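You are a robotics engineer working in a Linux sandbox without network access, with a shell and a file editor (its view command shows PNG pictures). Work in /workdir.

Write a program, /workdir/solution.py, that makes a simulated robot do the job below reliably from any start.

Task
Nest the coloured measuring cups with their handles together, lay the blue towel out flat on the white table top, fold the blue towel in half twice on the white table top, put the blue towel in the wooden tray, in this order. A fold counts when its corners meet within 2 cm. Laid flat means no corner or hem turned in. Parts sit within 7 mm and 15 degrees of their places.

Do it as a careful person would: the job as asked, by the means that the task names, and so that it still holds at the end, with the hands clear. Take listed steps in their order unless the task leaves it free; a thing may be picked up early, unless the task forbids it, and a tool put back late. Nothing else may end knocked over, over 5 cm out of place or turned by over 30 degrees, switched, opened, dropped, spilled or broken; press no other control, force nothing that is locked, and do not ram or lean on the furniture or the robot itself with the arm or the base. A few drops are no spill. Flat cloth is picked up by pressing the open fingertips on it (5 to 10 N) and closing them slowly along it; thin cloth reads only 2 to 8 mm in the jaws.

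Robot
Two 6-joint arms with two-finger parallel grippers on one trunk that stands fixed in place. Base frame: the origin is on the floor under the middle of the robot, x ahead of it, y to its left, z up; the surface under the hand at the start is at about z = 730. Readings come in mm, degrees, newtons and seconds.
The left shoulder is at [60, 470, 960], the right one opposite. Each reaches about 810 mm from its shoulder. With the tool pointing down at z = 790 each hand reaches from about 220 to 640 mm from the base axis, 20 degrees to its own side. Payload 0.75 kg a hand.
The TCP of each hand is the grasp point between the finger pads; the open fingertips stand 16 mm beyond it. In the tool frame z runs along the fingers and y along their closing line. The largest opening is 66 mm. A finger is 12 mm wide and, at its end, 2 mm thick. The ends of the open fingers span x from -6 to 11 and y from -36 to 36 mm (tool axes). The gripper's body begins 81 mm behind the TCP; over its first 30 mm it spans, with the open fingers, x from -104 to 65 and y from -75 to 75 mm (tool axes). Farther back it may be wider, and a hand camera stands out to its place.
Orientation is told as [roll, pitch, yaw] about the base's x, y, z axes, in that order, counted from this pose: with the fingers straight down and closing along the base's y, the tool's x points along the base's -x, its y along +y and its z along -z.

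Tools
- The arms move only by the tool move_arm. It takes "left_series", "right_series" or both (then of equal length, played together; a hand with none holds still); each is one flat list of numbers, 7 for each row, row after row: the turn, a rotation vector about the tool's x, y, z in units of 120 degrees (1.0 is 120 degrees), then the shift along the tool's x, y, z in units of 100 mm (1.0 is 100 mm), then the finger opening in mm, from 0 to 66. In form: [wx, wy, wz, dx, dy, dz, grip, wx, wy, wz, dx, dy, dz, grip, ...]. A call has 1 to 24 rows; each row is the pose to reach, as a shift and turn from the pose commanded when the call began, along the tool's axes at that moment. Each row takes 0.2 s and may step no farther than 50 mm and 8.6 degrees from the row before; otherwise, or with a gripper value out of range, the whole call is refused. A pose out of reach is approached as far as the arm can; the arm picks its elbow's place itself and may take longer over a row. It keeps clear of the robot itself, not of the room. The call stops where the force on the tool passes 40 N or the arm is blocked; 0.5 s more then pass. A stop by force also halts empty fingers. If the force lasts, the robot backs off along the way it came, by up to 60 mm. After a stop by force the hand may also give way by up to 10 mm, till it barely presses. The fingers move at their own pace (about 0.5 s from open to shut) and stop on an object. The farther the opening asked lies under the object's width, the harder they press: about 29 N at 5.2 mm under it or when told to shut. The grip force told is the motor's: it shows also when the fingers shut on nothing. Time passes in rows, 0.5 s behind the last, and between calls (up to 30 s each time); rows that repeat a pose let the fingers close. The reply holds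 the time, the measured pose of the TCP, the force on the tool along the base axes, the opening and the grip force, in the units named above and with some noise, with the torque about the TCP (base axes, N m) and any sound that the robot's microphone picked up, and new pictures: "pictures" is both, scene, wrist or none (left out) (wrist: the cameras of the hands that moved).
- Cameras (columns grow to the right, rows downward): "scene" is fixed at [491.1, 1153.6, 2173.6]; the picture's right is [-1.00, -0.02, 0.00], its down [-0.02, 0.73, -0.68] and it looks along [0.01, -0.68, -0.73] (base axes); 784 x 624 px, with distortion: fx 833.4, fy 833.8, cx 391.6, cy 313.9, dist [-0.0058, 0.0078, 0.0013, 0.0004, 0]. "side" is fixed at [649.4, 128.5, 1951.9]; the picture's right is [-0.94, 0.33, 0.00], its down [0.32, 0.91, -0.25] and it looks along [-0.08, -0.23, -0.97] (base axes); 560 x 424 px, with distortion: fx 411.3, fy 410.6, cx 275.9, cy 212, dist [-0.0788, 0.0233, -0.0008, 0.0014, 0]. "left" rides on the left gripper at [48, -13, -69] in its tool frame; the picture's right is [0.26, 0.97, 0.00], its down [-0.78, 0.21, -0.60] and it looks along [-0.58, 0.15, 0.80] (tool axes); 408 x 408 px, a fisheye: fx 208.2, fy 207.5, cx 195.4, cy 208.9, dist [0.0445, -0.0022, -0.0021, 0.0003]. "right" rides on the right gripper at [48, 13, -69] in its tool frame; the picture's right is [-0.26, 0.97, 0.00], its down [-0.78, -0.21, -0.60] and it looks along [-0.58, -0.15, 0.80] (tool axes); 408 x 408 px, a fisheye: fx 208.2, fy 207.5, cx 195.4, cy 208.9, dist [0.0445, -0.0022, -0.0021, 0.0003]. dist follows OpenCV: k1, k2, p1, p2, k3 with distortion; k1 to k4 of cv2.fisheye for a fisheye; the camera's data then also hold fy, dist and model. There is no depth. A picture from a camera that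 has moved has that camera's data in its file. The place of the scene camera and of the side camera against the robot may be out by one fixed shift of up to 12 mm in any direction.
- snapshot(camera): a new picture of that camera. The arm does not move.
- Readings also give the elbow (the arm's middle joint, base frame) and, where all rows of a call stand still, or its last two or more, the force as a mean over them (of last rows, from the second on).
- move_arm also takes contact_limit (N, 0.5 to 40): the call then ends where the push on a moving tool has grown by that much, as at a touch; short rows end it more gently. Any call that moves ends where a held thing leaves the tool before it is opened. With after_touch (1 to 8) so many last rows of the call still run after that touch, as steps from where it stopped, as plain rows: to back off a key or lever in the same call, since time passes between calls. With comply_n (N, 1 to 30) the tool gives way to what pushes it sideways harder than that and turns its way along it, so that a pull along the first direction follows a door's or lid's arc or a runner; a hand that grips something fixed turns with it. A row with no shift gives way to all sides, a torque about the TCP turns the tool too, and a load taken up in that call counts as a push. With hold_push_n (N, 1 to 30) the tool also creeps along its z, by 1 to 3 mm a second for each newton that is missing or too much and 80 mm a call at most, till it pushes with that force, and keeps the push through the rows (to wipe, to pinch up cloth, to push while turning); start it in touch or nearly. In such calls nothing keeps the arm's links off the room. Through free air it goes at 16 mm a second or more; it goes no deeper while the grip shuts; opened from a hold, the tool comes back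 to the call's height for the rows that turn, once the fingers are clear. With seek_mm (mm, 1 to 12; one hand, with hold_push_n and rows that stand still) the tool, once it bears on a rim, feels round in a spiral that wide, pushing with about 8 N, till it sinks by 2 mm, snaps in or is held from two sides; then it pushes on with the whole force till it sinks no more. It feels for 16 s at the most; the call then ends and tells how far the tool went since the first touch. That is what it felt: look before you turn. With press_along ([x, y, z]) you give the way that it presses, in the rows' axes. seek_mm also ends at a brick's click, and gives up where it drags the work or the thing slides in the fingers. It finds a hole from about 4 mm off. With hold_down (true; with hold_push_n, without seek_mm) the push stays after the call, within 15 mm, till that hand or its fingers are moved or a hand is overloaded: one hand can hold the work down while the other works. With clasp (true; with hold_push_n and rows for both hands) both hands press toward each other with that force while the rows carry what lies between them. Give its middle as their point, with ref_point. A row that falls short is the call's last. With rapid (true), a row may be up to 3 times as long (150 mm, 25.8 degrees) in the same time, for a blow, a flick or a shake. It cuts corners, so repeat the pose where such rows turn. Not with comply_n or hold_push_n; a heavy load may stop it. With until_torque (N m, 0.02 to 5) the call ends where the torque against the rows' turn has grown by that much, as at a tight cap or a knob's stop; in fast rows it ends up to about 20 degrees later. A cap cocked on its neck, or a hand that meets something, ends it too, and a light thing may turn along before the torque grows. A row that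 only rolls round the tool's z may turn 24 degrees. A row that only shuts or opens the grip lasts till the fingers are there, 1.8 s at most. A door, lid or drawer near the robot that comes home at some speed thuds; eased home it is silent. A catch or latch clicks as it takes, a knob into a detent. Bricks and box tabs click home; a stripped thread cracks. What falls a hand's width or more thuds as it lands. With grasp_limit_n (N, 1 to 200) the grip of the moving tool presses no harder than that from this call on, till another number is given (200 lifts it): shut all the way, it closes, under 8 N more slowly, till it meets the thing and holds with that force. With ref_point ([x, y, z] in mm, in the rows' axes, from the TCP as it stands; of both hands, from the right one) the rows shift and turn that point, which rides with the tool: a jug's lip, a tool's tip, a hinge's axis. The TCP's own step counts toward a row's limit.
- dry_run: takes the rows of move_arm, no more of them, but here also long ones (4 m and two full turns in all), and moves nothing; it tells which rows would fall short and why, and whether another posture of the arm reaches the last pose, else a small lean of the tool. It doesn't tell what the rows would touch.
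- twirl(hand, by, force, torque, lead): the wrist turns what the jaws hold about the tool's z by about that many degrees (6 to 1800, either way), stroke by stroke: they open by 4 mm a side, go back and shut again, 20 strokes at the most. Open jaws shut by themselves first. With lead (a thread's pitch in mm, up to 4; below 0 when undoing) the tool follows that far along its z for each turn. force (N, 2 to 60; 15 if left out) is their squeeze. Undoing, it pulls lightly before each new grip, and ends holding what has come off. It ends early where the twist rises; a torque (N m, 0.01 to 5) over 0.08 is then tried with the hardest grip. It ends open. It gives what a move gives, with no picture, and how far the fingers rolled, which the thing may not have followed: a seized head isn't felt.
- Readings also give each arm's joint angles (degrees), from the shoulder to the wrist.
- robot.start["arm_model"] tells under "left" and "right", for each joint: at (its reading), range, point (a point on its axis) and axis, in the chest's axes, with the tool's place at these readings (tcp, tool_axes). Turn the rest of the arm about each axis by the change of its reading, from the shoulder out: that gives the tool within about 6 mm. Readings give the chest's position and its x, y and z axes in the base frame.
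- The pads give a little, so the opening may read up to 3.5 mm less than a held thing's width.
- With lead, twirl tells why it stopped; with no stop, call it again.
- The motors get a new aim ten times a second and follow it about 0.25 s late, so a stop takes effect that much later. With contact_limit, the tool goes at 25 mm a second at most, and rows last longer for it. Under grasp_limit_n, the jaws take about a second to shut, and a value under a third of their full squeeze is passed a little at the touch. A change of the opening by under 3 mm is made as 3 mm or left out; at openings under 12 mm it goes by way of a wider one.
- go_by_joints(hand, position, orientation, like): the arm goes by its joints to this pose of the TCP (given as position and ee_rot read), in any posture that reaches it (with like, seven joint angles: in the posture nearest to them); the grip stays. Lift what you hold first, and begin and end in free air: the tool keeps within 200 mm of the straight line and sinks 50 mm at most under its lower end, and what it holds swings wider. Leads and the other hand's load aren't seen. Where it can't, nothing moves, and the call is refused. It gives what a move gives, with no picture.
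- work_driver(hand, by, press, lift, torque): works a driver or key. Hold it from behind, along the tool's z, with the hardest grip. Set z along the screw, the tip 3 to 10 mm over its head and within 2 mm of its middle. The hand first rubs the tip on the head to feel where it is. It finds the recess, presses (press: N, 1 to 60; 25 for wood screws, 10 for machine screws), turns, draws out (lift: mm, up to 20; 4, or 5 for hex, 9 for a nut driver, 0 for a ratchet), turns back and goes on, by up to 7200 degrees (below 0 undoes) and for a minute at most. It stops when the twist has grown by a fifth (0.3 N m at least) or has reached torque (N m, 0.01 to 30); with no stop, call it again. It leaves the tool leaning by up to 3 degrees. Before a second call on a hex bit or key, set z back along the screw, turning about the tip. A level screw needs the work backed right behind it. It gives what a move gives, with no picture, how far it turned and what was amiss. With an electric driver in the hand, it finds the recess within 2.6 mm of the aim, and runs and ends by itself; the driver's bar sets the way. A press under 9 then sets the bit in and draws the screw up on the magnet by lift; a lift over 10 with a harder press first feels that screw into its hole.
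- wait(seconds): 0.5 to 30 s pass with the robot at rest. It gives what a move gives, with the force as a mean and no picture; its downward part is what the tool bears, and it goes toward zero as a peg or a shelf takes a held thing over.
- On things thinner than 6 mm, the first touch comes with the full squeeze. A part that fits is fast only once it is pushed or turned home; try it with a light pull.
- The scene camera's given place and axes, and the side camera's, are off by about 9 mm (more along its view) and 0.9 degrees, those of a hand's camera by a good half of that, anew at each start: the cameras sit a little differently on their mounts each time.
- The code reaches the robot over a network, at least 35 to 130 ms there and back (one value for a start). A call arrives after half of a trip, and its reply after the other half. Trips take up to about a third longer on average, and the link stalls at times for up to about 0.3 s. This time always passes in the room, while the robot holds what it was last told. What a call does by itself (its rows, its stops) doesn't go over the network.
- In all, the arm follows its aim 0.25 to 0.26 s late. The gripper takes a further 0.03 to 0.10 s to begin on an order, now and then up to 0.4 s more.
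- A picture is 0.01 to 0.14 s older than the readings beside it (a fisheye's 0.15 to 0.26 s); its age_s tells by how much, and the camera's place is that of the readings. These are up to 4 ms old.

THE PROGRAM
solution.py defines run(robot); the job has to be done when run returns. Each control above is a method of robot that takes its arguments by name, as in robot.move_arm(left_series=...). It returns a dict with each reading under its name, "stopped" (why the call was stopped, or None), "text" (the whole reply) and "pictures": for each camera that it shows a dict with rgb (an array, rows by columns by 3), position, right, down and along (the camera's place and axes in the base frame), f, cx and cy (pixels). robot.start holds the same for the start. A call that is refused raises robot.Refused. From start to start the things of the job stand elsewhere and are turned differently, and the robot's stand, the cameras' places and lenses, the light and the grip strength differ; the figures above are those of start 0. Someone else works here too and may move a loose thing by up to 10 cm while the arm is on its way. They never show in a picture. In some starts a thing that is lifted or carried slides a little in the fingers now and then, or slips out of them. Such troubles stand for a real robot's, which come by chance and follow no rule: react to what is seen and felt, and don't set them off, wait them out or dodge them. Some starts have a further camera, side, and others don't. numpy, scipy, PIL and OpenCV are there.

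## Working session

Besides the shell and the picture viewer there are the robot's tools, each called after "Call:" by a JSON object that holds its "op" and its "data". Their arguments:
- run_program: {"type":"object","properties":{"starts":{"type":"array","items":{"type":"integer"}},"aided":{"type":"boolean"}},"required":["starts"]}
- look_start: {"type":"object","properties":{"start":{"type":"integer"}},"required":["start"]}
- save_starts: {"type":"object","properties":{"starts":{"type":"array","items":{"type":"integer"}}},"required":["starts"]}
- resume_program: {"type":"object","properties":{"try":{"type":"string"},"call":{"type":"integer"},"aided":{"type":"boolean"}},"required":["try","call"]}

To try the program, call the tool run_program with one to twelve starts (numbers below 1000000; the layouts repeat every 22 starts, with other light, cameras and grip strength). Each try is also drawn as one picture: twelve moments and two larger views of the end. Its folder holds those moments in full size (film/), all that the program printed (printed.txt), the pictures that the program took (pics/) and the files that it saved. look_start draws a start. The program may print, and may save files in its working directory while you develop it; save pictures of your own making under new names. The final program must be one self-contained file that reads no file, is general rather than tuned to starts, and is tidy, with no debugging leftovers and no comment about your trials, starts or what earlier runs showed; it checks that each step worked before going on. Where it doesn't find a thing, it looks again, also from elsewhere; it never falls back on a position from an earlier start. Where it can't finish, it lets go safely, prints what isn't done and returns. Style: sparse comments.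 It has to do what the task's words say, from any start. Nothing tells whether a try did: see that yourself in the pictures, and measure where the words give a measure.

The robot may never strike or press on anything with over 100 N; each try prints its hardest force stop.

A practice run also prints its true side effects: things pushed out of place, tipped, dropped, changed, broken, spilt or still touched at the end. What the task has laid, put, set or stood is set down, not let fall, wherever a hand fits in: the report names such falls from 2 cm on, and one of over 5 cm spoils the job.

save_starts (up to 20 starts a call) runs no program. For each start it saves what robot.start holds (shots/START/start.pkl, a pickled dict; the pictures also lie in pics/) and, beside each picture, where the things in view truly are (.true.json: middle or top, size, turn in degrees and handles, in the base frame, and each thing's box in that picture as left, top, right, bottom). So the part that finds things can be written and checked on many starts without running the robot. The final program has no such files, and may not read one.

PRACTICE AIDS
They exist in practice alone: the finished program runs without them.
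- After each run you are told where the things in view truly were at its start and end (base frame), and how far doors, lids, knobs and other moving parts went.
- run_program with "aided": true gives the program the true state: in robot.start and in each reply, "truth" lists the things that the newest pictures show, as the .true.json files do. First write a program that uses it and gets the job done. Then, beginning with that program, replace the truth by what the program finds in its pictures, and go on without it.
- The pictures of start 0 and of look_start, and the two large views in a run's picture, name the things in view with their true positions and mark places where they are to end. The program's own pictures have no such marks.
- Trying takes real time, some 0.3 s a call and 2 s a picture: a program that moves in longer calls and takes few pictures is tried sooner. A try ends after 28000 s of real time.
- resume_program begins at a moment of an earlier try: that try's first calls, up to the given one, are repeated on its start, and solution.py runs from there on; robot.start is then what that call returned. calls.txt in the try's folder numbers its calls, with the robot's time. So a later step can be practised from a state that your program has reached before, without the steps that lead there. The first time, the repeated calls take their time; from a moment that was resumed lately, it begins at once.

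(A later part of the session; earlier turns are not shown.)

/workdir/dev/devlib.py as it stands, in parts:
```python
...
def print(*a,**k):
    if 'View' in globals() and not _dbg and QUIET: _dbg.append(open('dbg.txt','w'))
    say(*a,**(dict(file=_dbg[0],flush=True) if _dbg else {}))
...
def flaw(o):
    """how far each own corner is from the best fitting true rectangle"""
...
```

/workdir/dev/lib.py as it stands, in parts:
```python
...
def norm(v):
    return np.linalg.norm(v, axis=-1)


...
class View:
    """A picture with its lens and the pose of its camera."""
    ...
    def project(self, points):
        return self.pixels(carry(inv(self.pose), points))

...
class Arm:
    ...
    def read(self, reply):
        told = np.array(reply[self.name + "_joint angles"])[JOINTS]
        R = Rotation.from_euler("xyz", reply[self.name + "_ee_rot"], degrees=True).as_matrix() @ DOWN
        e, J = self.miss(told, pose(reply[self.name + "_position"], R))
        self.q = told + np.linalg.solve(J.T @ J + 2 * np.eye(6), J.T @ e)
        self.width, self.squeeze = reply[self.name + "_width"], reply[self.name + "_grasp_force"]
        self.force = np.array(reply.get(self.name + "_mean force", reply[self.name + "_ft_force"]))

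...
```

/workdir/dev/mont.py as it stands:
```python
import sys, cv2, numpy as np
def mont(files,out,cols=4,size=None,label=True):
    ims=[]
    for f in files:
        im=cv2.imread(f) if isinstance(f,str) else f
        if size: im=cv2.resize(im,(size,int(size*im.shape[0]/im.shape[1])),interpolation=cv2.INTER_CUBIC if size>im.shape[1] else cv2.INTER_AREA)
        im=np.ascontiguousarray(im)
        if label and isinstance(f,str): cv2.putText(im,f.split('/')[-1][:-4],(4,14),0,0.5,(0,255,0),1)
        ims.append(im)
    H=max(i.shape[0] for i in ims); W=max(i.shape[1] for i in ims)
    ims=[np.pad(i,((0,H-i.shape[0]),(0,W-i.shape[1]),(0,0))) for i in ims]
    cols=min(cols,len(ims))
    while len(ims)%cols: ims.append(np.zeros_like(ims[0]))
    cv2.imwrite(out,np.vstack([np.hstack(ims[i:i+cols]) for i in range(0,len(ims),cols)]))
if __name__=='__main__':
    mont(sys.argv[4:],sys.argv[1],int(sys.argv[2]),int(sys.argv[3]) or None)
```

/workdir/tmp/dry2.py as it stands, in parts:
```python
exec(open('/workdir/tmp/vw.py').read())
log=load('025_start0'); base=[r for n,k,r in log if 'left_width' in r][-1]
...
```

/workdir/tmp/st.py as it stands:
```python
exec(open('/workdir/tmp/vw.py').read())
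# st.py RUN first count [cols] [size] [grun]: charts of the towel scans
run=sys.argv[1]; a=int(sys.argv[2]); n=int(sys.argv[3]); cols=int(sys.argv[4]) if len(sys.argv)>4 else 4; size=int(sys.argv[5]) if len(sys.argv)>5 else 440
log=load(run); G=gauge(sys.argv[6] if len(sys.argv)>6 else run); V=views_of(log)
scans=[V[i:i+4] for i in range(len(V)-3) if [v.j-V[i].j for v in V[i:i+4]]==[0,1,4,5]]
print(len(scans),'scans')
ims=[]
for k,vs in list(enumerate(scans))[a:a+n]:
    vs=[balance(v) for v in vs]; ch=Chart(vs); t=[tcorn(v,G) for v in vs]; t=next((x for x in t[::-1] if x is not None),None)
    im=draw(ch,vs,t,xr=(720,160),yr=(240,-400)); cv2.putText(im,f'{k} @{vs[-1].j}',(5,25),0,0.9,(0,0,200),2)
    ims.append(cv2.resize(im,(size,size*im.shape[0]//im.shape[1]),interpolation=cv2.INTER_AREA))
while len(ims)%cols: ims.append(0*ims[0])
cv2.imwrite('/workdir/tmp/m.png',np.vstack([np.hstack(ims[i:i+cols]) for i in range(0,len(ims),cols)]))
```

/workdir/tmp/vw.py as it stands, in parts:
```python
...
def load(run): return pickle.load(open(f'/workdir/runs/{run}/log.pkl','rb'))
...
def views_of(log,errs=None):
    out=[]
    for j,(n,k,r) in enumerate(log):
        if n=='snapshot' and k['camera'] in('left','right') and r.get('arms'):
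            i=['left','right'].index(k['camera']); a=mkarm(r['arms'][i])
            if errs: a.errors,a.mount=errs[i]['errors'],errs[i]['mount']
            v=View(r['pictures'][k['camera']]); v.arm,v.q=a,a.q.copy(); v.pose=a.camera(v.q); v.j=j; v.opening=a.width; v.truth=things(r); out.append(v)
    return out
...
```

Call:
{"op": "run_program", "data": {"starts": [8,9,11,12,14,15,18,19,20,21,2,13], "aided": true}}

```text
start 8: the program ran to its end; ended at 1750 s after 1078 calls; force stops 0; side effects: none; picture: runs/049_start8/film.png
truly, at the start (base frame, mm): plastic measure middle [525.0, 133.0, 753.0], turned -11.0 degrees; plastic measure middle [614.0, -82.0, 753.0], turned 7.0 degrees; plastic measure middle [321.0, 305.0, 753.0], turned 76.0 degrees; plastic measure middle [305.0, 159.0, 752.0], turned 2.0 degrees; plastic measure middle [494.0, 283.0, 752.0], turned -23.0 degrees; plastic measure middle [341.0, -51.0, 752.0], turned -90.0 degrees; plastic measure middle [248.0, 18.0, 751.0], turned -79.0 degrees; blue towel middle [455.0, -173.0, 758.0], its own corners [[494.0, -175.0, 731.0], [427.0, -299.0, 731.0], [503.0, -215.0, 731.0], [437.0, -43.0, 731.0]], 18% lying open; white table top top [545.0, -140.0, 730.0], turned 90.0 degrees; wooden tray top [395.0, -451.0, 736.0], turned -78.0 degrees; wooden tray middle [395.0, -451.0, 745.0], turned -78.0 degrees
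truly, at the end (base frame, mm): plastic measure middle [450.0, 281.0, 753.0], turned 0.0 degrees; plastic measure middle [451.0, 282.0, 757.0], turned -1.0 degrees; plastic measure middle [416.0, 307.0, 761.0], turned 110.0 degrees; plastic measure middle [452.0, 281.0, 764.0], turned 1.0 degrees; plastic measure middle [451.0, 281.0, 768.0], turned 1.0 degrees; plastic measure middle [452.0, 281.0, 771.0], turned 1.0 degrees; plastic measure middle [450.0, 280.0, 775.0], turned 0.0 degrees; blue towel middle [448.0, -37.0, 733.0], its own corners [[292.0, -236.0, 736.0], [378.0, 146.0, 736.0], [508.0, 164.0, 731.0], [516.0, -247.0, 747.0]], 78% lying open; white table top top [545.0, -140.0, 730.0], turned 90.0 degrees; wooden tray top [395.0, -451.0, 736.0], turned -78.0 degrees; wooden tray middle [395.0, -451.0, 745.0], turned -78.0 degrees
N440/2  !the towel  ! of reach  ! of reach  ! of reach  ! of reach  ! of reach    A0 !the towel  F2:52 A0 !sured one  F0:124 A0 !the towel  !the towel  !the towel  !the towel  !the towel  !l slipped  A0  A0  END

start 9: the program ran to its end; ended at 1750 s after 1180 calls; force stops 0; side effects: checked towel is still touched; picture: runs/049_start9/film.png
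truly, at the start (base frame, mm): plastic measure middle [522.0, 187.0, 753.0], turned 88.0 degrees; plastic measure middle [574.0, 14.0, 753.0], turned -18.0 degrees; plastic measure middle [301.0, 265.0, 753.0], turned -4.0 degrees; plastic measure middle [364.0, 151.0, 752.0], turned -178.0 degrees; plastic measure middle [545.0, 336.0, 752.0], turned 12.0 degrees; plastic measure middle [415.0, 36.0, 752.0], turned -151.0 degrees; plastic measure middle [245.0, 1.0, 751.0], turned -93.0 degrees; blue towel middle [494.0, -216.0, 764.0], its own corners [[537.0, -209.0, 731.0], [470.0, -337.0, 731.0], [537.0, -307.0, 781.0], [473.0, -82.0, 731.0]], 18% lying open; white table top top [545.0, -140.0, 730.0], turned 90.0 degrees; wooden tray top [371.0, -488.0, 736.0], turned -98.0 degrees; wooden tray middle [371.0, -488.0, 745.0], turned -98.0 degrees
truly, at the end (base frame, mm): plastic measure middle [440.0, 303.0, 753.0], turned 61.0 degrees; plastic measure middle [439.0, 304.0, 757.0], turned 63.0 degrees; plastic measure middle [440.0, 304.0, 761.0], turned 63.0 degrees; plastic measure middle [441.0, 307.0, 764.0], turned 65.0 degrees; plastic measure middle [441.0, 305.0, 768.0], turned 60.0 degrees; plastic measure middle [440.0, 305.0, 771.0], turned 64.0 degrees; plastic measure middle [440.0, 304.0, 775.0], turned 65.0 degrees; blue towel middle [339.0, -337.0, 774.0], its own corners [[318.0, -342.0, 756.0], [342.0, -354.0, 752.0], [326.0, -257.0, 740.0], [417.0, -263.0, 737.0]], 20% lying open; white table top top [545.0, -140.0, 730.0], turned 90.0 degrees; wooden tray top [371.0, -488.0, 736.0], turned -98.0 degrees; wooden tray middle [371.0, -488.0, 745.0], turned -98.0 degrees
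truly, parts that move: second window handle turns from 0 (shut) to 90 (open) degrees: 0 at the start, 0 to 0 on the way, 0 at the end
N372/0   A0 F1:15 F0:20 F2:54 A3 !the towel  !the towel  !the towel  !the towel  !l slipped  F0:84 !the towel  F0:46 A2 A0  A0 F2:22 F2:26 !sured one  A2 A0 F1:30 F0:97  A0 F3:28 A0 A0 !sured one  ! of reach END

start 11: the program ran to its end; ended at 1751 s after 1121 calls; force stops 0; side effects: checked towel is still touched; picture: runs/049_start11/film.png
truly, at the start (base frame, mm): plastic measure middle [604.0, 163.0, 753.0], turned 0.0 degrees; plastic measure middle [630.0, -53.0, 753.0], turned -78.0 degrees; plastic measure middle [416.0, 268.0, 753.0], turned -164.0 degrees; plastic measure middle [358.0, 118.0, 752.0], turned 159.0 degrees; plastic measure middle [722.0, 301.0, 752.0], turned -76.0 degrees; plastic measure middle [280.0, 284.0, 752.0], turned 97.0 degrees; plastic measure middle [315.0, -25.0, 751.0], turned -42.0 degrees; blue towel middle [455.0, -173.0, 758.0], its own corners [[494.0, -175.0, 731.0], [427.0, -299.0, 731.0], [503.0, -215.0, 731.0], [437.0, -43.0, 731.0]], 18% lying open; white table top top [545.0, -140.0, 730.0], turned 90.0 degrees; wooden tray top [431.0, -449.0, 736.0], turned -79.0 degrees
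truly, at the end (base frame, mm): plastic measure middle [465.0, 249.0, 753.0], turned 0.0 degrees; plastic measure middle [466.0, 248.0, 757.0], turned -3.0 degrees; plastic measure middle [467.0, 250.0, 761.0], turned 0.0 degrees; plastic measure middle [468.0, 248.0, 764.0], turned 0.0 degrees; plastic measure middle [467.0, 250.0, 768.0], turned 0.0 degrees; plastic measure middle [468.0, 249.0, 771.0], turned 0.0 degrees; plastic measure middle [466.0, 248.0, 775.0], turned 0.0 degrees; blue towel middle [407.0, -54.0, 940.0], its own corners [[361.0, -235.0, 1057.0], [380.0, 149.0, 1036.0], [383.0, 145.0, 790.0], [449.0, -259.0, 835.0]], 15% lying open; white table top top [545.0, -140.0, 730.0], turned 90.0 degrees; wooden tray top [431.0, -449.0, 736.0], turned -79.0 degrees; wooden tray middle [431.0, -449.0, 745.0], turned -79.0 degrees
truly, parts that move: second window handle turns from 0 (shut) to 90 (open) degrees: 0 at the start, 0 to 0 on the way, 0 at the end
N363/0  ! of reach  !the towel   A0   ! of reach  CRASH error("OpenCV(4.12.0) /io/opencv/modules     !the towel  !the towel  A0 F2:39 A0 !the towel  !the towel  !sured one  A0 !sured one  A0 F0:54 A1 !l slipped  A1 END

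start 12: the program ran to its end; ended at 1752 s after 1151 calls; force stops 1, the hardest at 40 N; side effects: checked towel is still touched; picture: runs/049_start12/film.png
truly, at the start (base frame, mm): plastic measure middle [595.0, 148.0, 753.0], turned -8.0 degrees; plastic measure middle [603.0, -143.0, 753.0], turned -50.0 degrees; plastic measure middle [294.0, 304.0, 753.0], turned -131.0 degrees; plastic measure middle [416.0, 136.0, 752.0], turned -146.0 degrees; plastic measure middle [642.0, 278.0, 752.0], turned -169.0 degrees; plastic measure middle [348.0, -21.0, 752.0], turned 82.0 degrees; plastic measure middle [260.0, 117.0, 751.0], turned -102.0 degrees; blue towel middle [455.0, -173.0, 758.0], its own corners [[494.0, -175.0, 731.0], [427.0, -299.0, 731.0], [503.0, -215.0, 731.0], [437.0, -43.0, 731.0]], 18% lying open; white table top top [545.0, -140.0, 730.0], turned 90.0 degrees; wooden tray top [384.0, -441.0, 736.0], turned -86.0 degrees; wooden tray middle [384.0, -441.0, 745.0], turned -86.0 degrees
truly, at the end (base frame, mm): plastic measure middle [526.0, 304.0, 753.0], turned 41.0 degrees; plastic measure middle [525.0, 302.0, 757.0], turned 40.0 degrees; plastic measure middle [526.0, 302.0, 761.0], turned 41.0 degrees; plastic measure middle [525.0, 305.0, 764.0], turned 40.0 degrees; plastic measure middle [524.0, 307.0, 768.0], turned 40.0 degrees; plastic measure middle [522.0, 307.0, 771.0], turned 42.0 degrees; plastic measure middle [526.0, 305.0, 775.0], turned 39.0 degrees; blue towel middle [463.0, -76.0, 747.0], its own corners [[502.0, -254.0, 808.0], [393.0, -13.0, 731.0], [494.0, 175.0, 798.0], [281.0, -143.0, 733.0]], 42% lying open; white table top top [545.0, -140.0, 730.0], turned 90.0 degrees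; wooden tray top [384.0, -441.0, 736.0], turned -86.0 degrees; wooden tray middle [384.0, -441.0, 745.0], turned -86.0 degrees
truly, parts that move: second window handle turns from 0 (shut) to 90 (open) degrees: 0 at the start, 0 to 0 on the way, 0 at the end
N413/0  ! of reach    A0 A0 !sured one  A0 F1:64 A2 F2:48 A0 !the towel  !the towel  A0 F0:56 !the towel  F3:42 !the towel  A2 F0:53 !the towel  !the towel  A2 !l slipped  !the towel  F2:63 A0  A0 A0 END

start 14: the program ran to its end; ended at 704 s after 467 calls; force stops 0; side effects: none; picture: runs/049_start14/film.png
truly, at the start (base frame, mm): plastic measure middle [643.0, 163.0, 753.0], turned -4.0 degrees; plastic measure middle [633.0, -65.0, 753.0], turned -12.0 degrees; plastic measure middle [360.0, 277.0, 753.0], turned -27.0 degrees; plastic measure middle [371.0, 144.0, 752.0], turned -174.0 degrees; plastic measure middle [549.0, 309.0, 752.0], turned 25.0 degrees; plastic measure middle [479.0, 5.0, 752.0], turned 174.0 degrees; plastic measure middle [308.0, 10.0, 751.0], turned -63.0 degrees; blue towel middle [453.0, -209.0, 760.0], its own corners [[497.0, -202.0, 731.0], [424.0, -332.0, 731.0], [505.0, -274.0, 748.0], [443.0, -80.0, 731.0]], 18% lying open; white table top top [545.0, -140.0, 730.0], turned 90.0 degrees; wooden tray top [370.0, -454.0, 736.0], turned -85.0 degrees; wooden tray middle [370.0, -454.0, 745.0], turned -85.0 degrees
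truly, at the end (base frame, mm): plastic measure middle [556.0, 264.0, 753.0], turned 3.0 degrees; plastic measure middle [557.0, 264.0, 757.0], turned 3.0 degrees; plastic measure middle [558.0, 264.0, 761.0], turned 4.0 degrees; plastic measure middle [557.0, 261.0, 764.0], turned 3.0 degrees; plastic measure middle [557.0, 263.0, 768.0], turned 5.0 degrees; plastic measure middle [556.0, 263.0, 771.0], turned 1.0 degrees; plastic measure middle [556.0, 265.0, 775.0], turned 4.0 degrees; blue towel middle [495.0, -88.0, 737.0], its own corners [[511.0, 167.0, 748.0], [382.0, -196.0, 731.0], [496.0, -327.0, 731.0], [374.0, 9.0, 751.0]], 46% lying open; white table top top [545.0, -140.0, 730.0], turned 90.0 degrees; wooden tray top [370.0, -454.0, 736.0], turned -85.0 degrees; wooden tray middle [370.0, -454.0, 745.0], turned -85.0 degrees
N400/1   ! of reach  ! of reach  CRASH error("OpenCV(4.12.0) /io/opencv/modules CRASH error("OpenCV(4.12.0) /io/opencv/modules CRASH error("OpenCV(4.12.0) /io/opencv/modules CRASH error("OpenCV(4.12.0) /io/opencv/modules

start 15: the program ran to its end; ended at 1755 s after 1137 calls; force stops 0; side effects: checked towel is still touched; picture: runs/049_start15/film.png
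truly, at the start (base frame, mm): plastic measure middle [634.0, 154.0, 753.0], turned 1.0 degrees; plastic measure middle [560.0, 1.0, 753.0], turned 5.0 degrees; plastic measure middle [376.0, 265.0, 753.0], turned -172.0 degrees; plastic measure middle [291.0, 157.0, 752.0], turned 179.0 degrees; plastic measure middle [543.0, 302.0, 752.0], turned -156.0 degrees; plastic measure middle [380.0, 44.0, 752.0], turned -1.0 degrees; plastic measure middle [327.0, -51.0, 751.0], turned -158.0 degrees; blue towel middle [455.0, -173.0, 758.0], its own corners [[494.0, -175.0, 731.0], [427.0, -299.0, 731.0], [503.0, -215.0, 731.0], [437.0, -43.0, 731.0]], 18% lying open; white table top top [545.0, -140.0, 730.0], turned 90.0 degrees; wooden tray top [492.0, -443.0, 736.0], turned -87.0 degrees; wooden tray middle [492.0, -443.0, 745.0], turned -87.0 degrees
truly, at the end (base frame, mm): plastic measure middle [569.0, 268.0, 753.0], turned -6.0 degrees; plastic measure middle [570.0, 265.0, 757.0], turned -8.0 degrees; plastic measure middle [570.0, 264.0, 761.0], turned -6.0 degrees; plastic measure middle [569.0, 265.0, 764.0], turned -7.0 degrees; plastic measure middle [568.0, 262.0, 768.0], turned -9.0 degrees; plastic measure middle [569.0, 262.0, 771.0], turned -8.0 degrees; plastic measure middle [569.0, 263.0, 775.0], turned -10.0 degrees; blue towel middle [452.0, -46.0, 762.0], its own corners [[333.0, 167.0, 731.0], [378.0, -254.0, 731.0], [494.0, -242.0, 844.0], [461.0, 140.0, 823.0]], 58% lying open; white table top top [545.0, -140.0, 730.0], turned 90.0 degrees; wooden tray top [492.0, -443.0, 736.0], turned -87.0 degrees; wooden tray middle [492.0, -443.0, 745.0], turned -87.0 degrees
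N487/0   !the towel  ! of reach  ! of reach  ! of reach  ! of reach   ! of reach      A0 A0 F2:8 !the towel  !sured one  F3:9 F1:71 F0:83 !sured one  !the towel  A2 END

start 18: the program ran to its end; ended at 1750 s after 1170 calls; force stops 1, the hardest at 40 N; side effects: checked towel is still touched; picture: runs/049_start18/film.png
truly, at the start (base frame, mm): plastic measure middle [614.0, 146.0, 753.0], turned 11.0 degrees; plastic measure middle [686.0, -119.0, 753.0], turned 7.0 degrees; plastic measure middle [438.0, 230.0, 753.0], turned 178.0 degrees; plastic measure middle [348.0, 55.0, 752.0], turned 165.0 degrees; plastic measure middle [575.0, 307.0, 752.0], turned 74.0 degrees; plastic measure middle [462.0, -21.0, 752.0], turned -84.0 degrees; plastic measure middle [307.0, -97.0, 751.0], turned -125.0 degrees; blue towel middle [505.0, -223.0, 758.0], its own corners [[544.0, -225.0, 731.0], [477.0, -349.0, 731.0], [553.0, -265.0, 731.0], [487.0, -93.0, 731.0]], 18% lying open; white table top top [595.0, -190.0, 730.0], turned 90.0 degrees; wooden tray top [447.0, -543.0, 736.0], turned -96.0 degrees; wooden tray middle [447.0, -543.0, 745.0], turned -96.0 degrees
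truly, at the end (base frame, mm): plastic measure middle [383.0, 235.0, 753.0], turned 0.0 degrees; plastic measure middle [382.0, 235.0, 757.0], turned -1.0 degrees; plastic measure middle [384.0, 234.0, 761.0], turned -1.0 degrees; plastic measure middle [383.0, 235.0, 764.0], turned 1.0 degrees; plastic measure middle [382.0, 234.0, 768.0], turned 0.0 degrees; plastic measure middle [384.0, 233.0, 771.0], turned 0.0 degrees; plastic measure middle [383.0, 235.0, 775.0], turned 0.0 degrees; blue towel middle [453.0, -86.0, 735.0], its own corners [[526.0, -237.0, 731.0], [536.0, -219.0, 734.0], [575.0, -9.0, 742.0], [573.0, 13.0, 731.0]], 44% lying open; white table top top [595.0, -190.0, 730.0], turned 90.0 degrees; wooden tray top [447.0, -543.0, 736.0], turned -96.0 degrees; wooden tray middle [447.0, -543.0, 745.0], turned -96.0 degrees
truly, parts that move: second window handle turns from 0 (shut) to 90 (open) degrees: 0 at the start, 0 to 0 on the way, 0 at the end
N466/1   ! of reach   ! of reach   A0 !the towel  !sured one  F2:10 F0:5 F1:23 !the towel  !the towel  !the towel  !the towel  A3 !sured one  !the towel  !sured one  !sured one  A0 !the towel  F3:7 h9 !sured one ! of reach END

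start 19: the program ran to its end; ended at 1751 s after 1157 calls; force stops 0; side effects: checked towel is still touched; picture: runs/049_start19/film.png
truly, at the start (base frame, mm): plastic measure middle [520.0, 108.0, 753.0], turned -5.0 degrees; plastic measure middle [646.0, -122.0, 753.0], turned -1.0 degrees; plastic measure middle [370.0, 259.0, 753.0], turned 3.0 degrees; plastic measure middle [346.0, 128.0, 752.0], turned 169.0 degrees; plastic measure middle [631.0, 250.0, 752.0], turned -172.0 degrees; plastic measure middle [329.0, -86.0, 752.0], turned -159.0 degrees; plastic measure middle [202.0, 19.0, 751.0], turned 109.0 degrees; blue towel middle [463.0, -263.0, 755.0], its own corners [[504.0, -241.0, 731.0], [481.0, -386.0, 731.0], [515.0, -313.0, 756.0], [384.0, -137.0, 731.0]], 21% lying open; white table top top [545.0, -190.0, 730.0], turned 90.0 degrees; wooden tray top [369.0, -524.0, 736.0], turned -96.0 degrees; wooden tray middle [369.0, -524.0, 745.0], turned -96.0 degrees
truly, at the end (base frame, mm): plastic measure middle [318.0, 228.0, 753.0], turned 0.0 degrees; plastic measure middle [317.0, 222.0, 757.0], turned 3.0 degrees; plastic measure middle [317.0, 223.0, 761.0], turned 3.0 degrees; plastic measure middle [318.0, 226.0, 764.0], turned 2.0 degrees; plastic measure middle [319.0, 229.0, 768.0], turned 3.0 degrees; plastic measure middle [319.0, 230.0, 771.0], turned 1.0 degrees; plastic measure middle [318.0, 231.0, 775.0], turned 2.0 degrees; blue towel middle [238.0, -108.0, 984.0], its own corners [[224.0, 131.0, 1052.0], [225.0, -280.0, 1005.0], [240.0, -316.0, 1003.0], [195.0, 5.0, 806.0]], 21% lying open; white table top top [545.0, -190.0, 730.0], turned 90.0 degrees; wooden tray top [371.0,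 -523.0, 736.0], turned -96.0 degrees; wooden tray middle [371.0, -523.0, 745.0], turned -96.0 degrees
truly, parts that move: second window handle turns from 0 (shut) to 90 (open) degrees: 0 at the start, 0 to 0 on the way, 0 at the end
N500/1   A0 !l slipped  A0 A0 F1:54 A0 !the towel  !the towel  A0 F0:19  A0 F2:67 A3 !sured one  !the towel  F3:5 h51 q277 s340-  END

start 20: the program ran to its end; ended at 1750 s after 1194 calls; force stops 0; side effects: none; picture: runs/049_start20/film.png
truly, at the start (base frame, mm): plastic measure middle [656.0, 117.0, 753.0], turned 2.0 degrees; plastic measure middle [594.0, -75.0, 753.0], turned 11.0 degrees; plastic measure middle [352.0, 221.0, 753.0], turned 177.0 degrees; plastic measure middle [380.0, 108.0, 752.0], turned 1.0 degrees; plastic measure middle [669.0, 286.0, 752.0], turned 70.0 degrees; plastic measure middle [333.0, -98.0, 752.0], turned 25.0 degrees; plastic measure middle [276.0, 99.0, 751.0], turned 101.0 degrees; blue towel middle [484.0, -268.0, 760.0], its own corners [[525.0, -264.0, 731.0], [454.0, -384.0, 731.0], [524.0, -341.0, 783.0], [468.0, -135.0, 731.0]], 18% lying open; white table top top [595.0, -190.0, 730.0], turned 90.0 degrees; wooden tray top [490.0, -520.0, 736.0], turned -85.0 degrees; wooden tray middle [490.0, -520.0, 745.0], turned -85.0 degrees
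truly, at the end (base frame, mm): plastic measure middle [561.0, 258.0, 753.0], turned 62.0 degrees; plastic measure middle [564.0, 256.0, 757.0], turned 59.0 degrees; plastic measure middle [562.0, 255.0, 761.0], turned 63.0 degrees; plastic measure middle [560.0, 256.0, 764.0], turned 66.0 degrees; plastic measure middle [561.0, 257.0, 768.0], turned 62.0 degrees; plastic measure middle [560.0, 259.0, 771.0], turned 62.0 degrees; plastic measure middle [562.0, 257.0, 775.0], turned 60.0 degrees; blue towel middle [424.0, -84.0, 734.0], its own corners [[512.0, -297.0, 749.0], [553.0, 101.0, 731.0], [293.0, 141.0, 731.0], [287.0, -293.0, 731.0]], 88% lying open; white table top top [595.0, -190.0, 730.0], turned 90.0 degrees; wooden tray top [490.0, -520.0, 736.0], turned -85.0 degrees; wooden tray middle [490.0, -520.0, 745.0], turned -85.0 degrees
N398/1  ! of reach  ! of reach  !the towel   A0  A0 F0:51 F1:71 A0 !sured one  !sured one  A0 F3:22 A0 !the towel  !the towel  !the towel  !the towel  !the towel  !the towel  !the towel  !sured one  A0 !the towel  A0 A2 A0 F2:32 A0 F0:27 !sured one END

start 21: the program ran to its end; ended at 1750 s after 1043 calls; force stops 0; side effects: checked towel is still touched; picture: runs/049_start21/film.png
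truly, at the start (base frame, mm): plastic measure middle [520.0, 158.0, 753.0], turned -5.0 degrees; plastic measure middle [602.0, -37.0, 753.0], turned -1.0 degrees; plastic measure middle [337.0, 286.0, 753.0], turned -163.0 degrees; plastic measure middle [350.0, 167.0, 752.0], turned 7.0 degrees; plastic measure middle [702.0, 221.0, 752.0], turned 47.0 degrees; plastic measure middle [351.0, -21.0, 752.0], turned -104.0 degrees; plastic measure middle [275.0, 44.0, 751.0], turned -87.0 degrees; blue towel middle [492.0, -213.0, 761.0], its own corners [[531.0, -204.0, 731.0], [460.0, -328.0, 731.0], [534.0, -292.0, 746.0], [492.0, -49.0, 738.0]], 18% lying open; white table top top [545.0, -140.0, 730.0], turned 90.0 degrees; wooden tray top [395.0, -474.0, 736.0], turned -75.0 degrees; wooden tray middle [395.0, -474.0, 745.0], turned -75.0 degrees
truly, at the end (base frame, mm): plastic measure middle [503.0, 187.0, 753.0], turned -5.0 degrees; plastic measure middle [506.0, 181.0, 757.0], turned -2.0 degrees; plastic measure middle [506.0, 180.0, 761.0], turned -3.0 degrees; plastic measure middle [509.0, 178.0, 764.0], turned -3.0 degrees; plastic measure middle [507.0, 179.0, 768.0], turned -2.0 degrees; plastic measure middle [507.0, 176.0, 771.0], turned -6.0 degrees; plastic measure middle [508.0, 181.0, 775.0], turned -2.0 degrees; blue towel middle [329.0, -132.0, 1011.0], its own corners [[301.0, 120.0, 1056.0], [311.0, -232.0, 891.0], [331.0, -376.0, 1025.0], [345.0, -62.0, 884.0]], 14% lying open; white table top top [545.0, -140.0, 730.0], turned 90.0 degrees; wooden tray top [374.0, -480.0, 736.0], turned -71.0 degrees; wooden tray middle [374.0, -480.0, 745.0], turned -71.0 degrees
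N406/0    A0 A0   !l slipped  ! of reach    ! of reach     !the towel  ! of reach   !sured one  ! of reach  END

start 2: the program ran to its end; ended at 681 s after 462 calls; force stops 0; side effects: none; picture: runs/049_start2/film.png
truly, at the start (base frame, mm): plastic measure middle [507.0, 167.0, 753.0], turned -7.0 degrees; plastic measure middle [549.0, -22.0, 753.0], turned 13.0 degrees; plastic measure middle [387.0, 332.0, 753.0], turned 59.0 degrees; plastic measure middle [316.0, 174.0, 752.0], turned 150.0 degrees; plastic measure middle [666.0, 244.0, 752.0], turned 97.0 degrees; plastic measure middle [394.0, 38.0, 752.0], turned -157.0 degrees; plastic measure middle [284.0, 15.0, 751.0], turned -67.0 degrees; blue towel middle [430.0, -224.0, 759.0], its own corners [[491.0, -216.0, 733.0], [394.0, -338.0, 731.0], [469.0, -304.0, 767.0], [406.0, -92.0, 731.0]], 19% lying open; white table top top [545.0, -140.0, 730.0], turned 90.0 degrees; wooden tray top [526.0, -454.0, 736.0], turned -91.0 degrees
truly, at the end (base frame, mm): plastic measure middle [417.0, 293.0, 753.0], turned 1.0 degrees; plastic measure middle [417.0, 291.0, 757.0], turned 1.0 degrees; plastic measure middle [418.0, 291.0, 761.0], turned 1.0 degrees; plastic measure middle [416.0, 292.0, 764.0], turned 9.0 degrees; plastic measure middle [415.0, 289.0, 768.0], turned -1.0 degrees; plastic measure middle [416.0, 290.0, 771.0], turned -4.0 degrees; plastic measure middle [417.0, 292.0, 775.0], turned 1.0 degrees; blue towel middle [371.0, -228.0, 748.0], its own corners [[367.0, -247.0, 731.0], [416.0, -78.0, 737.0], [435.0, -193.0, 733.0], [375.0, -243.0, 752.0]], 20% lying open; white table top top [545.0, -140.0, 730.0], turned 90.0 degrees; wooden tray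 top [526.0, -454.0, 736.0], turned -91.0 degrees; wooden tray middle [526.0, -454.0, 745.0], turned -91.0 degrees
N423/0  ! of reach  ! of reach  !sured one  !the towel CRASH error("OpenCV(4.12.0) /io/opencv/modules CRASH error("OpenCV(4.12.0) /io/opencv/modules CRASH error("OpenCV(4.12.0) /io/opencv/modules CRASH error("OpenCV(4.12.0) /io/opencv/modules

start 13: the program ran to its end; ended at 1753 s after 1164 calls; force stops 0; side effects: none; picture: runs/049_start13/film.png
truly, at the start (base frame, mm): plastic measure middle [592.0, 70.0, 753.0], turned -2.0 degrees; plastic measure middle [699.0, -116.0, 753.0], turned 9.0 degrees; plastic measure middle [354.0, 179.0, 753.0], turned 149.0 degrees; plastic measure middle [392.0, -23.0, 752.0], turned 179.0 degrees; plastic measure middle [676.0, 208.0, 752.0], turned -34.0 degrees; plastic measure middle [356.0, -131.0, 752.0], turned -90.0 degrees; plastic measure middle [278.0, 30.0, 751.0], turned -97.0 degrees; blue towel middle [505.0, -273.0, 758.0], its own corners [[544.0, -275.0, 731.0], [477.0, -399.0, 731.0], [553.0, -315.0, 731.0], [487.0, -143.0, 731.0]], 18% lying open; white table top top [595.0, -240.0, 730.0], turned 90.0 degrees; wooden tray top [458.0, -545.0, 736.0], turned -89.0 degrees; wooden tray middle [458.0, -545.0, 745.0], turned -89.0 degrees
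truly, at the end (base frame, mm): plastic measure middle [538.0, 198.0, 753.0], turned 35.0 degrees; plastic measure middle [538.0, 196.0, 757.0], turned 35.0 degrees; plastic measure middle [538.0, 194.0, 761.0], turned 36.0 degrees; plastic measure middle [539.0, 194.0, 764.0], turned 34.0 degrees; plastic measure middle [539.0, 196.0, 768.0], turned 34.0 degrees; plastic measure middle [539.0, 198.0, 771.0], turned 34.0 degrees; plastic measure middle [539.0, 201.0, 775.0], turned 36.0 degrees; blue towel middle [453.0, -88.0, 733.0], its own corners [[564.0, 49.0, 736.0], [572.0, 27.0, 732.0], [546.0, -235.0, 733.0], [540.0, -240.0, 731.0]], 51% lying open; white table top top [595.0, -240.0, 730.0], turned 90.0 degrees; wooden tray top [458.0, -545.0, 736.0], turned -89.0 degrees; wooden tray middle [458.0, -545.0, 745.0], turned -89.0 degrees
N406/0     A0 F3:89 F2:7 F1:69 F0:52 A0 !the towel  !sured one  !the towel  !the towel  !the towel  F1:34  CRASH error("OpenCV(4.12.0) /io/opencv/modules CRASH error("OpenCV(4.12.0) /io/opencv/modules     A0 !the towel  F3:8 h5 END
```

```bash
cd /workdir; grep -h -A14 Traceback runs/049_start14/dbg.txt | grep -E "line|error" | head -6 | cut -c1-200; grep -h -A14 Traceback runs/049_start13/dbg.txt | grep -E "line|error" | head -6 | cut -c1-200; cat > tmp/tb.py <<'E'
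exec(open('/workdir/tmp/vw.py').read())
import collections,re
C=collections.Counter()
for run in sys.argv[1:]:
    for r in pickle.load(open(f'/workdir/runs/{run}/res.pkl','rb')):
        if r['label']=='trouble': C[re.sub(r'[-\d.]+','#',r['e'])[:75]]+=1
for k,v in C.most_common(): print(v,k)
E
python3 tmp/tb.py $(cd runs; ls -d 049*); grep -h "STOP" runs/049*/dbg.txt | grep -v "left the" | head
```

```text
  File "solution.py", line 2021, in run
  File "solution.py", line 1270, in measures
  File "solution.py", line 1242, in hem
  File "solution.py", line 1134, in on_map
  File "solution.py", line 100, in sample
  File "solution.py", line 2021, in run
  File "solution.py", line 2021, in run
  File "solution.py", line 1270, in measures
  File "solution.py", line 1242, in hem
  File "solution.py", line 1134, in on_map
  File "solution.py", line 100, in sample
  File "solution.py", line 2021, in run
53 a pinch missed the towel
26 the towel's lowest corner is out of reach
13 move stopped: stopped in row # (right hand): the held thing left the tool; 
9 the crease did not come up between the fingers
6 the towel slipped
6 move stopped: stopped in row # (left hand): the held thing left the tool; t
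1 move stopped: stopped in row # (left hand): the force on the tool passed it
1 move stopped: stopped in row # (right hand): the force on the tool passed i
1 move stopped: out of reach
STOP stopped in row 12 (left hand): the force on the tool passed 
STOP stopped in row 9 (right hand): the force on the tool passed 
```

```bash
cd /workdir && python3 tmp/st.py 049_start8 0 20 5 320
```

```text
26 scans
```

View /workdir/tmp/m.png

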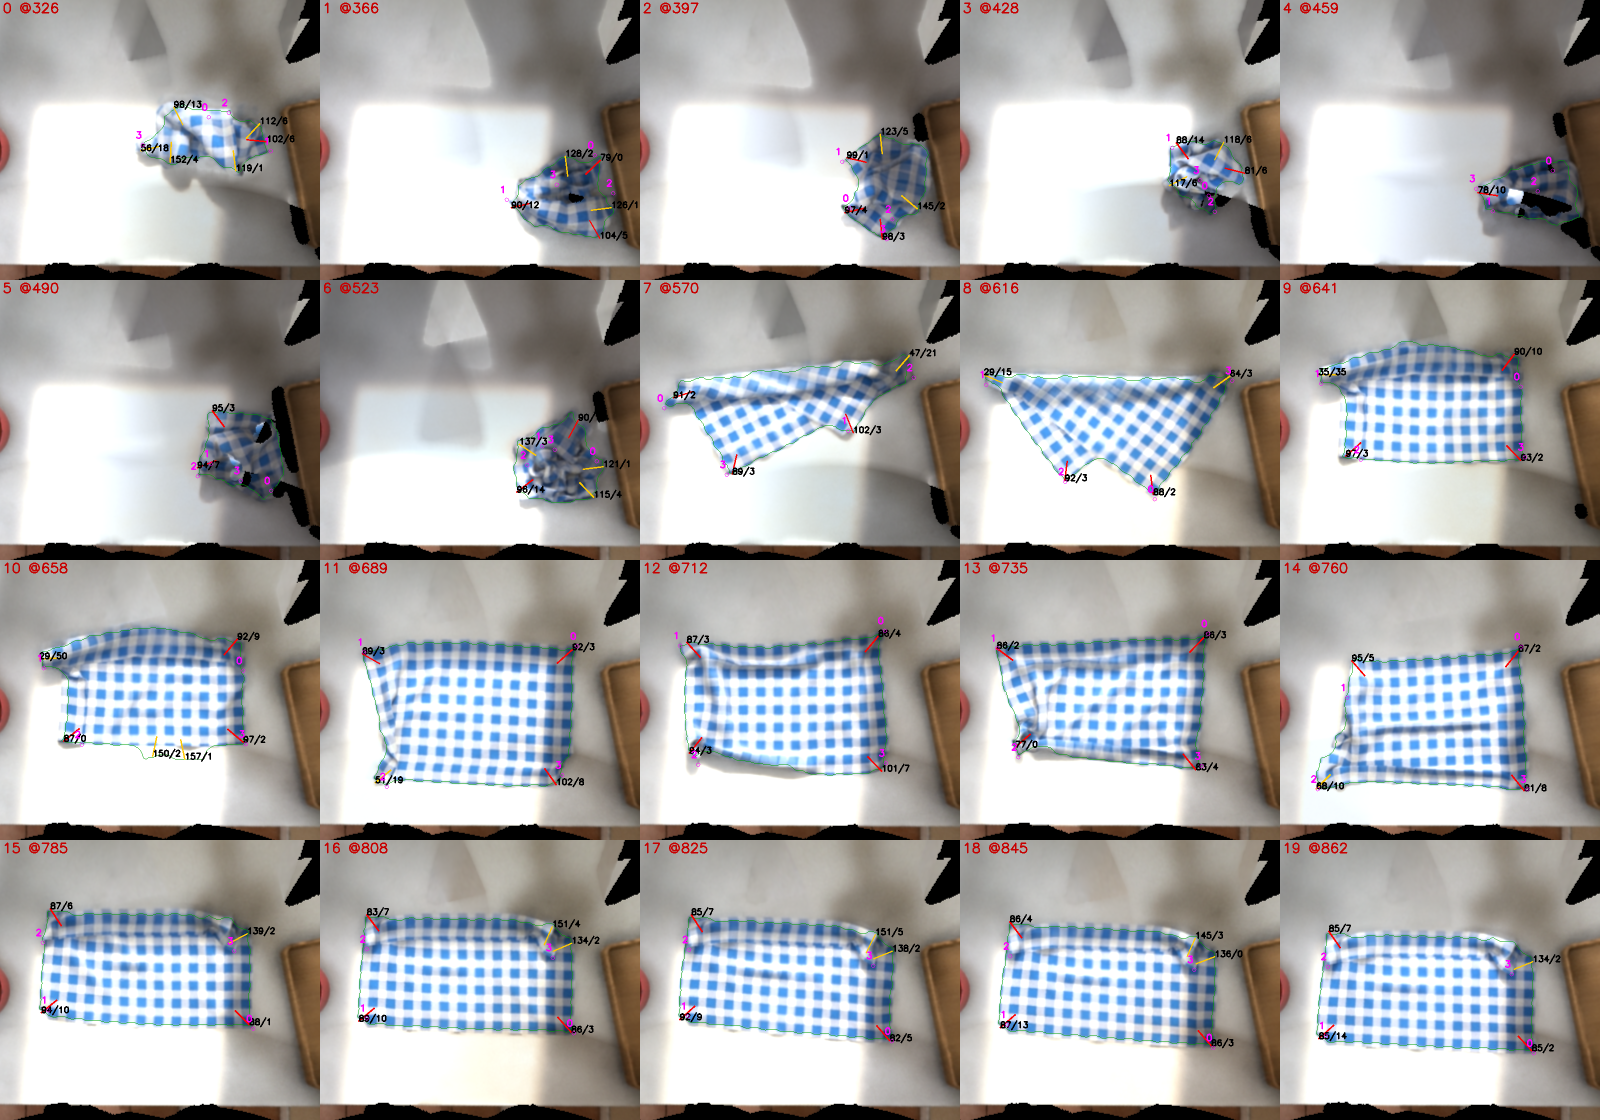

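```bash
cd /workdir && cat > tmp/rs.py <<'E'
exec(open('/workdir/tmp/vw.py').read())
import glob
def res(run): return pickle.load(open(f'/workdir/runs/{run}/res.pkl','rb'))
def runs(p): return sorted([d.split('/')[-1] for d in glob.glob(f'/workdir/runs/{p}*')],key=lambda s:int(s.split('start')[1]))
def pic(log,call,cam):
    for j in range(call,call-4,-1):
        n,k,r=log[j]
        if n=='snapshot' and k['camera']==cam: return r['pictures'][cam]
def crop(p,centre,half,size):
    v=View(p); u=v.project(np.array(centre,float)); u=u.round().astype(int); im=np.pad(v.rgb,((200,200),(200,200),(0,0)))[u[1]+200-half:u[1]+200+half,u[0]+200-half:u[0]+200+half,::-1]
    return np.ascontiguousarray(cv2.resize(im,(size,size),interpolation=cv2.INTER_CUBIC))
def sheet(ims,cols,name='m'):
    ims=list(ims)
    while len(ims)%cols: ims.append(0*ims[0])
    cv2.imwrite(f'/workdir/tmp/{name}.png',np.vstack([np.hstack(ims[i:i+cols]) for i in range(0,len(ims),cols)]))
def label(im,s,y=18,c=(0,0,220)): cv2.putText(im,s,(4,y),0,0.55,c,2); return im
E
cat > tmp/fin.py <<'E'
exec(open('/workdir/tmp/rs.py').read())
rows=[]
for run in runs(sys.argv[1]):
    R=res(run); h=None
    for r in R:
        if r['label']=='hanging': h=r
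        if r['label']=='scan' and r['used'] and not r['used'][0] and h and h['o']:
            c=np.array(h['o']['own_corners']); o=np.argsort(-c[:,2]); top,bot=c[o[:2]],c[o[2:]]; top=top[np.argsort(-top[:,1])]; bot=bot[np.argsort(-bot[:,1])]; t=np.array(h['tips'])
            rows.append((str(r['used'][1]),run[9:],r['used'][2],flaw(r['o']),round(norm(t[0]-t[1])),(top-t).round().astype(int).tolist(),(bot-t).round().astype(int).tolist(),h['w']))
for r in sorted(rows,key=lambda r:r[0]): print(*r)
E
python3 tmp/fin.py 049 | sed 's/, /,/g'
```

```text
(32,5) 9 10 [ 2 19 28  2] 372 [[10,-17,8],[-16,13,-22]] [[27,5,-236],[26,-24,-252]] [1.7,1.7]
(32,5) 12 3 [42 23  2  2] 401 [[2,-9,-23],[0,-20,-8]] [[4,16,-243],[0,-11,-263]] [2.4,1.8]
(32,5) 13 3 [79 24 89 10] 359 [[1,5,-21],[-9,50,13]] [[21,19,-251],[69,54,-245]] [1.8,2.2]
(32,5) 13 3 [8 2 1 1] 398 [[10,10,-22],[3,-8,-6]] [[23,18,-260],[41,-12,-253]] [2.3,1.9]
(32,5) 15 3 [1 1 9 1] 399 [[-17,14,-13],[-11,16,-18]] [[-1,31,-220],[-8,18,-278]] [2.3,1.0]
(32,5) 18 3 [3 7 1 1] 383 [[9,-2,-23],[-14,3,-33]] [[-2,27,-231],[4,-5,-277]] [1.6,1.6]
(32,5) 19 3 [2 3 2 5] 400 [[0,-2,-26],[7,-12,-8]] [[6,18,-256],[10,-13,-259]] [1.8,2.1]
(32,5) 20 10 [22  1  1  2] 387 [[5,-5,-22],[-2,-25,-7]] [[38,18,-245],[25,-21,-254]] [2.1,1.8]
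(40,17) 8 10 [45 52  2  2] 365 [[-9,-24,-8],[3,35,-36]] [[63,32,-188],[21,-1,-240]] [2.1,1.6]
(40,17) 9 3 [28  3 54  3] 402 [[19,5,-16],[-23,-6,-33]] [[13,-7,-227],[-15,-25,-219]] [2.1,1.5]
(40,17) 9 3 [11  6  1 22] 380 [[9,17,-22],[4,-10,-22]] [[20,36,-227],[-6,14,-223]] [2.7,2.3]
(40,17) 9 3 [ 2  2  3 26] 403 [[2,12,-24],[-12,-10,-20]] [[48,24,-226],[-10,24,-232]] [2.3,2.1]
(40,17) 11 10 [ 1 39 10  1] 406 [[20,0,-13],[-3,-14,-33]] [[18,-17,-221],[17,-27,-212]] [2.6,2.6]
(40,17) 12 10 [48  1 26  1] 403 [[-2,4,-23],[-29,-10,-22]] [[27,-4,-219],[-23,-15,-237]] [2.4,2.4]
(40,17) 12 10 [63 26  1  1] 392 [[0,-13,-35],[-32,-25,-24]] [[-29,2,-225],[-19,-26,-196]] [2.8,2.8]
(40,17) 13 10 [3 1 3 7] 386 [[-25,11,-20],[-3,51,3]] [[16,20,-237],[52,-17,-227]] [1.8,1.9]
(40,17) 15 10 [4 1 8 1] 391 [[-20,22,-23],[-2,-17,-40]] [[25,1,-211],[-18,-22,-226]] [2.0,2.3]
(40,17) 18 10 [ 5  0  2 10] 405 [[-1,-6,-38],[-9,-20,-15]] [[8,20,-209],[34,-4,-206]] [1.9,2.7]
(40,17) 19 10 [ 1 67  6  1] 405 [[9,8,-25],[11,-13,-21]] [[20,23,-228],[9,-7,-239]] [2.4,2.2]
(40,17) 20 10 [ 9 20 32  1] 388 [[9,10,-20],[-1,-15,-27]] [[-37,-7,-199],[11,-34,-234]] [2.3,2.4]
(50,6) 9 3 [ 2  6 15  1] 399 [[19,5,-12],[-10,1,-18]] [[1,18,-207],[-11,0,-249]] [2.3,2.1]
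(50,6) 9 3 [ 5  4  1 30] 397 [[1,12,-26],[-2,-10,-4]] [[47,25,-228],[-9,22,-221]] [2.3,2.3]
(50,6) 12 3 [24  3 64  3] 369 [[5,23,-11],[-10,-14,-23]] [[-20,-8,-220],[69,-30,-203]] [2.4,2.4]
(50,6) 13 3 [69  4  1 11] 404 [[-2,9,-23],[-4,-6,-22]] [[33,24,-229],[10,2,-243]] [2.5,2.8]
(50,6) 13 3 [ 1 34  4  1] 405 [[17,9,-18],[-5,-4,-38]] [[31,11,-227],[6,-12,-221]] [2.6,2.8]
(50,6) 15 10 [ 5 71  3  1] 404 [[8,10,-15],[10,-8,-19]] [[10,8,-218],[5,-12,-235]] [2.6,2.3]
(50,6) 18 3 [ 3 22  2 23] 409 [[21,-6,-17],[1,-17,-24]] [[7,7,-231],[13,-15,-233]] [3.0,2.4]
(50,6) 19 10 [51  0 28 54] 407 [[23,1,-16],[7,-19,-6]] [[21,13,-227],[24,-2,-236]] [2.5,2.5]
(50,6) 20 3 [71  1  1  4] 409 [[-1,-3,-21],[-5,-17,-24]] [[15,7,-225],[14,-8,-239]] [2.3,2.8]
None 8 3 [ 18   1 124   6] 292 [[-33,20,-66],[-15,-18,1]] [[-11,-29,-141],[44,-8,-209]] [3.5,2.6]
None 9 3 [ 1  6 20  3] 354 [[-14,26,-15],[-36,-17,-6]] [[15,24,-239],[41,-39,-253]] [1.7,2.1]
None 9 3 [ 0  0 84 45] 336 [[-44,36,-48],[-10,-25,-19]] [[4,16,-153],[17,-7,-219]] [2.5,2.1]
None 9 3 [ 1 11 46  0] 342 [[-21,20,-38],[-36,-20,-5]] [[1,28,-191],[1,-16,-262]] [2.1,1.1]
None 9 10 [ 2  2 97 49] 347 [[-27,19,-19],[-11,-29,-12]] [[-31,17,-206],[18,3,-187]] [2.3,2.9]
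None 11 3 [54  1  1  1] 347 [[25,-2,-21],[-33,-25,-12]] [[77,21,-166],[32,-18,-210]] [2.1,2.9]
None 12 3 [ 2  1 56  6] 342 [[-12,23,-19],[-29,-28,-7]] [[-30,31,-208],[10,-37,-208]] [2.4,2.8]
None 12 3 [53 16  1  1] 354 [[-9,-25,-33],[-24,-14,-10]] [[-36,9,-201],[14,-31,-208]] [2.4,2.8]
None 13 3 [34  0 41 52] 350 [[-16,9,-56],[-11,-27,10]] [[-14,54,-173],[33,-4,-187]] [2.5,2.4]
None 15 3 [ 1 83  4  2] 352 [[-29,10,-25],[11,-8,-21]] [[3,5,-199],[7,-55,-172]] [2.3,2.3]
None 18 3 [0 1 2 5] 349 [[-19,19,-17],[-30,-24,-16]] [[36,7,-257],[23,-38,-201]] [3.0,2.4]
None 19 3 [ 2 19  3  1] 341 [[-1,20,-37],[-22,-24,-9]] [[7,34,-228],[1,-49,-214]] [2.7,2.9]
None 20 10 [ 3  1  6 51] 360 [[-15,15,-23],[-28,-29,-9]] [[33,1,-234],[-50,-5,-211]] [2.3,2.3]
None 20 3 [ 0  6 27  1] 348 [[7,10,-49],[-19,-24,-17]] [[-7,26,-182],[-37,6,-209]] [2.5,2.4]
```

```bash
cd /workdir && cat > tmp/hg.py <<'E'
exec(open('/workdir/tmp/rs.py').read())
ims=[]
for run in sys.argv[1:]:
    R=res(run); h=None; log=load(run)
    for r in R:
        if r['label']=='hanging': h=r
        if r['label']=='scan' and r['used'] and not r['used'][0] and h and h['o']:
            c=np.mean(h['tips'],0)-[0,0,120]
            ims.append(label(crop(pic(log,h['call'],'scene'),c,125,380),f"{run[9:]} {r['used'][1]} {flaw(r['o'])}"))
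sheet(ims[:12],4)
E
python3 tmp/hg.py 049_start9 049_start13
```

```text
(no output)
```

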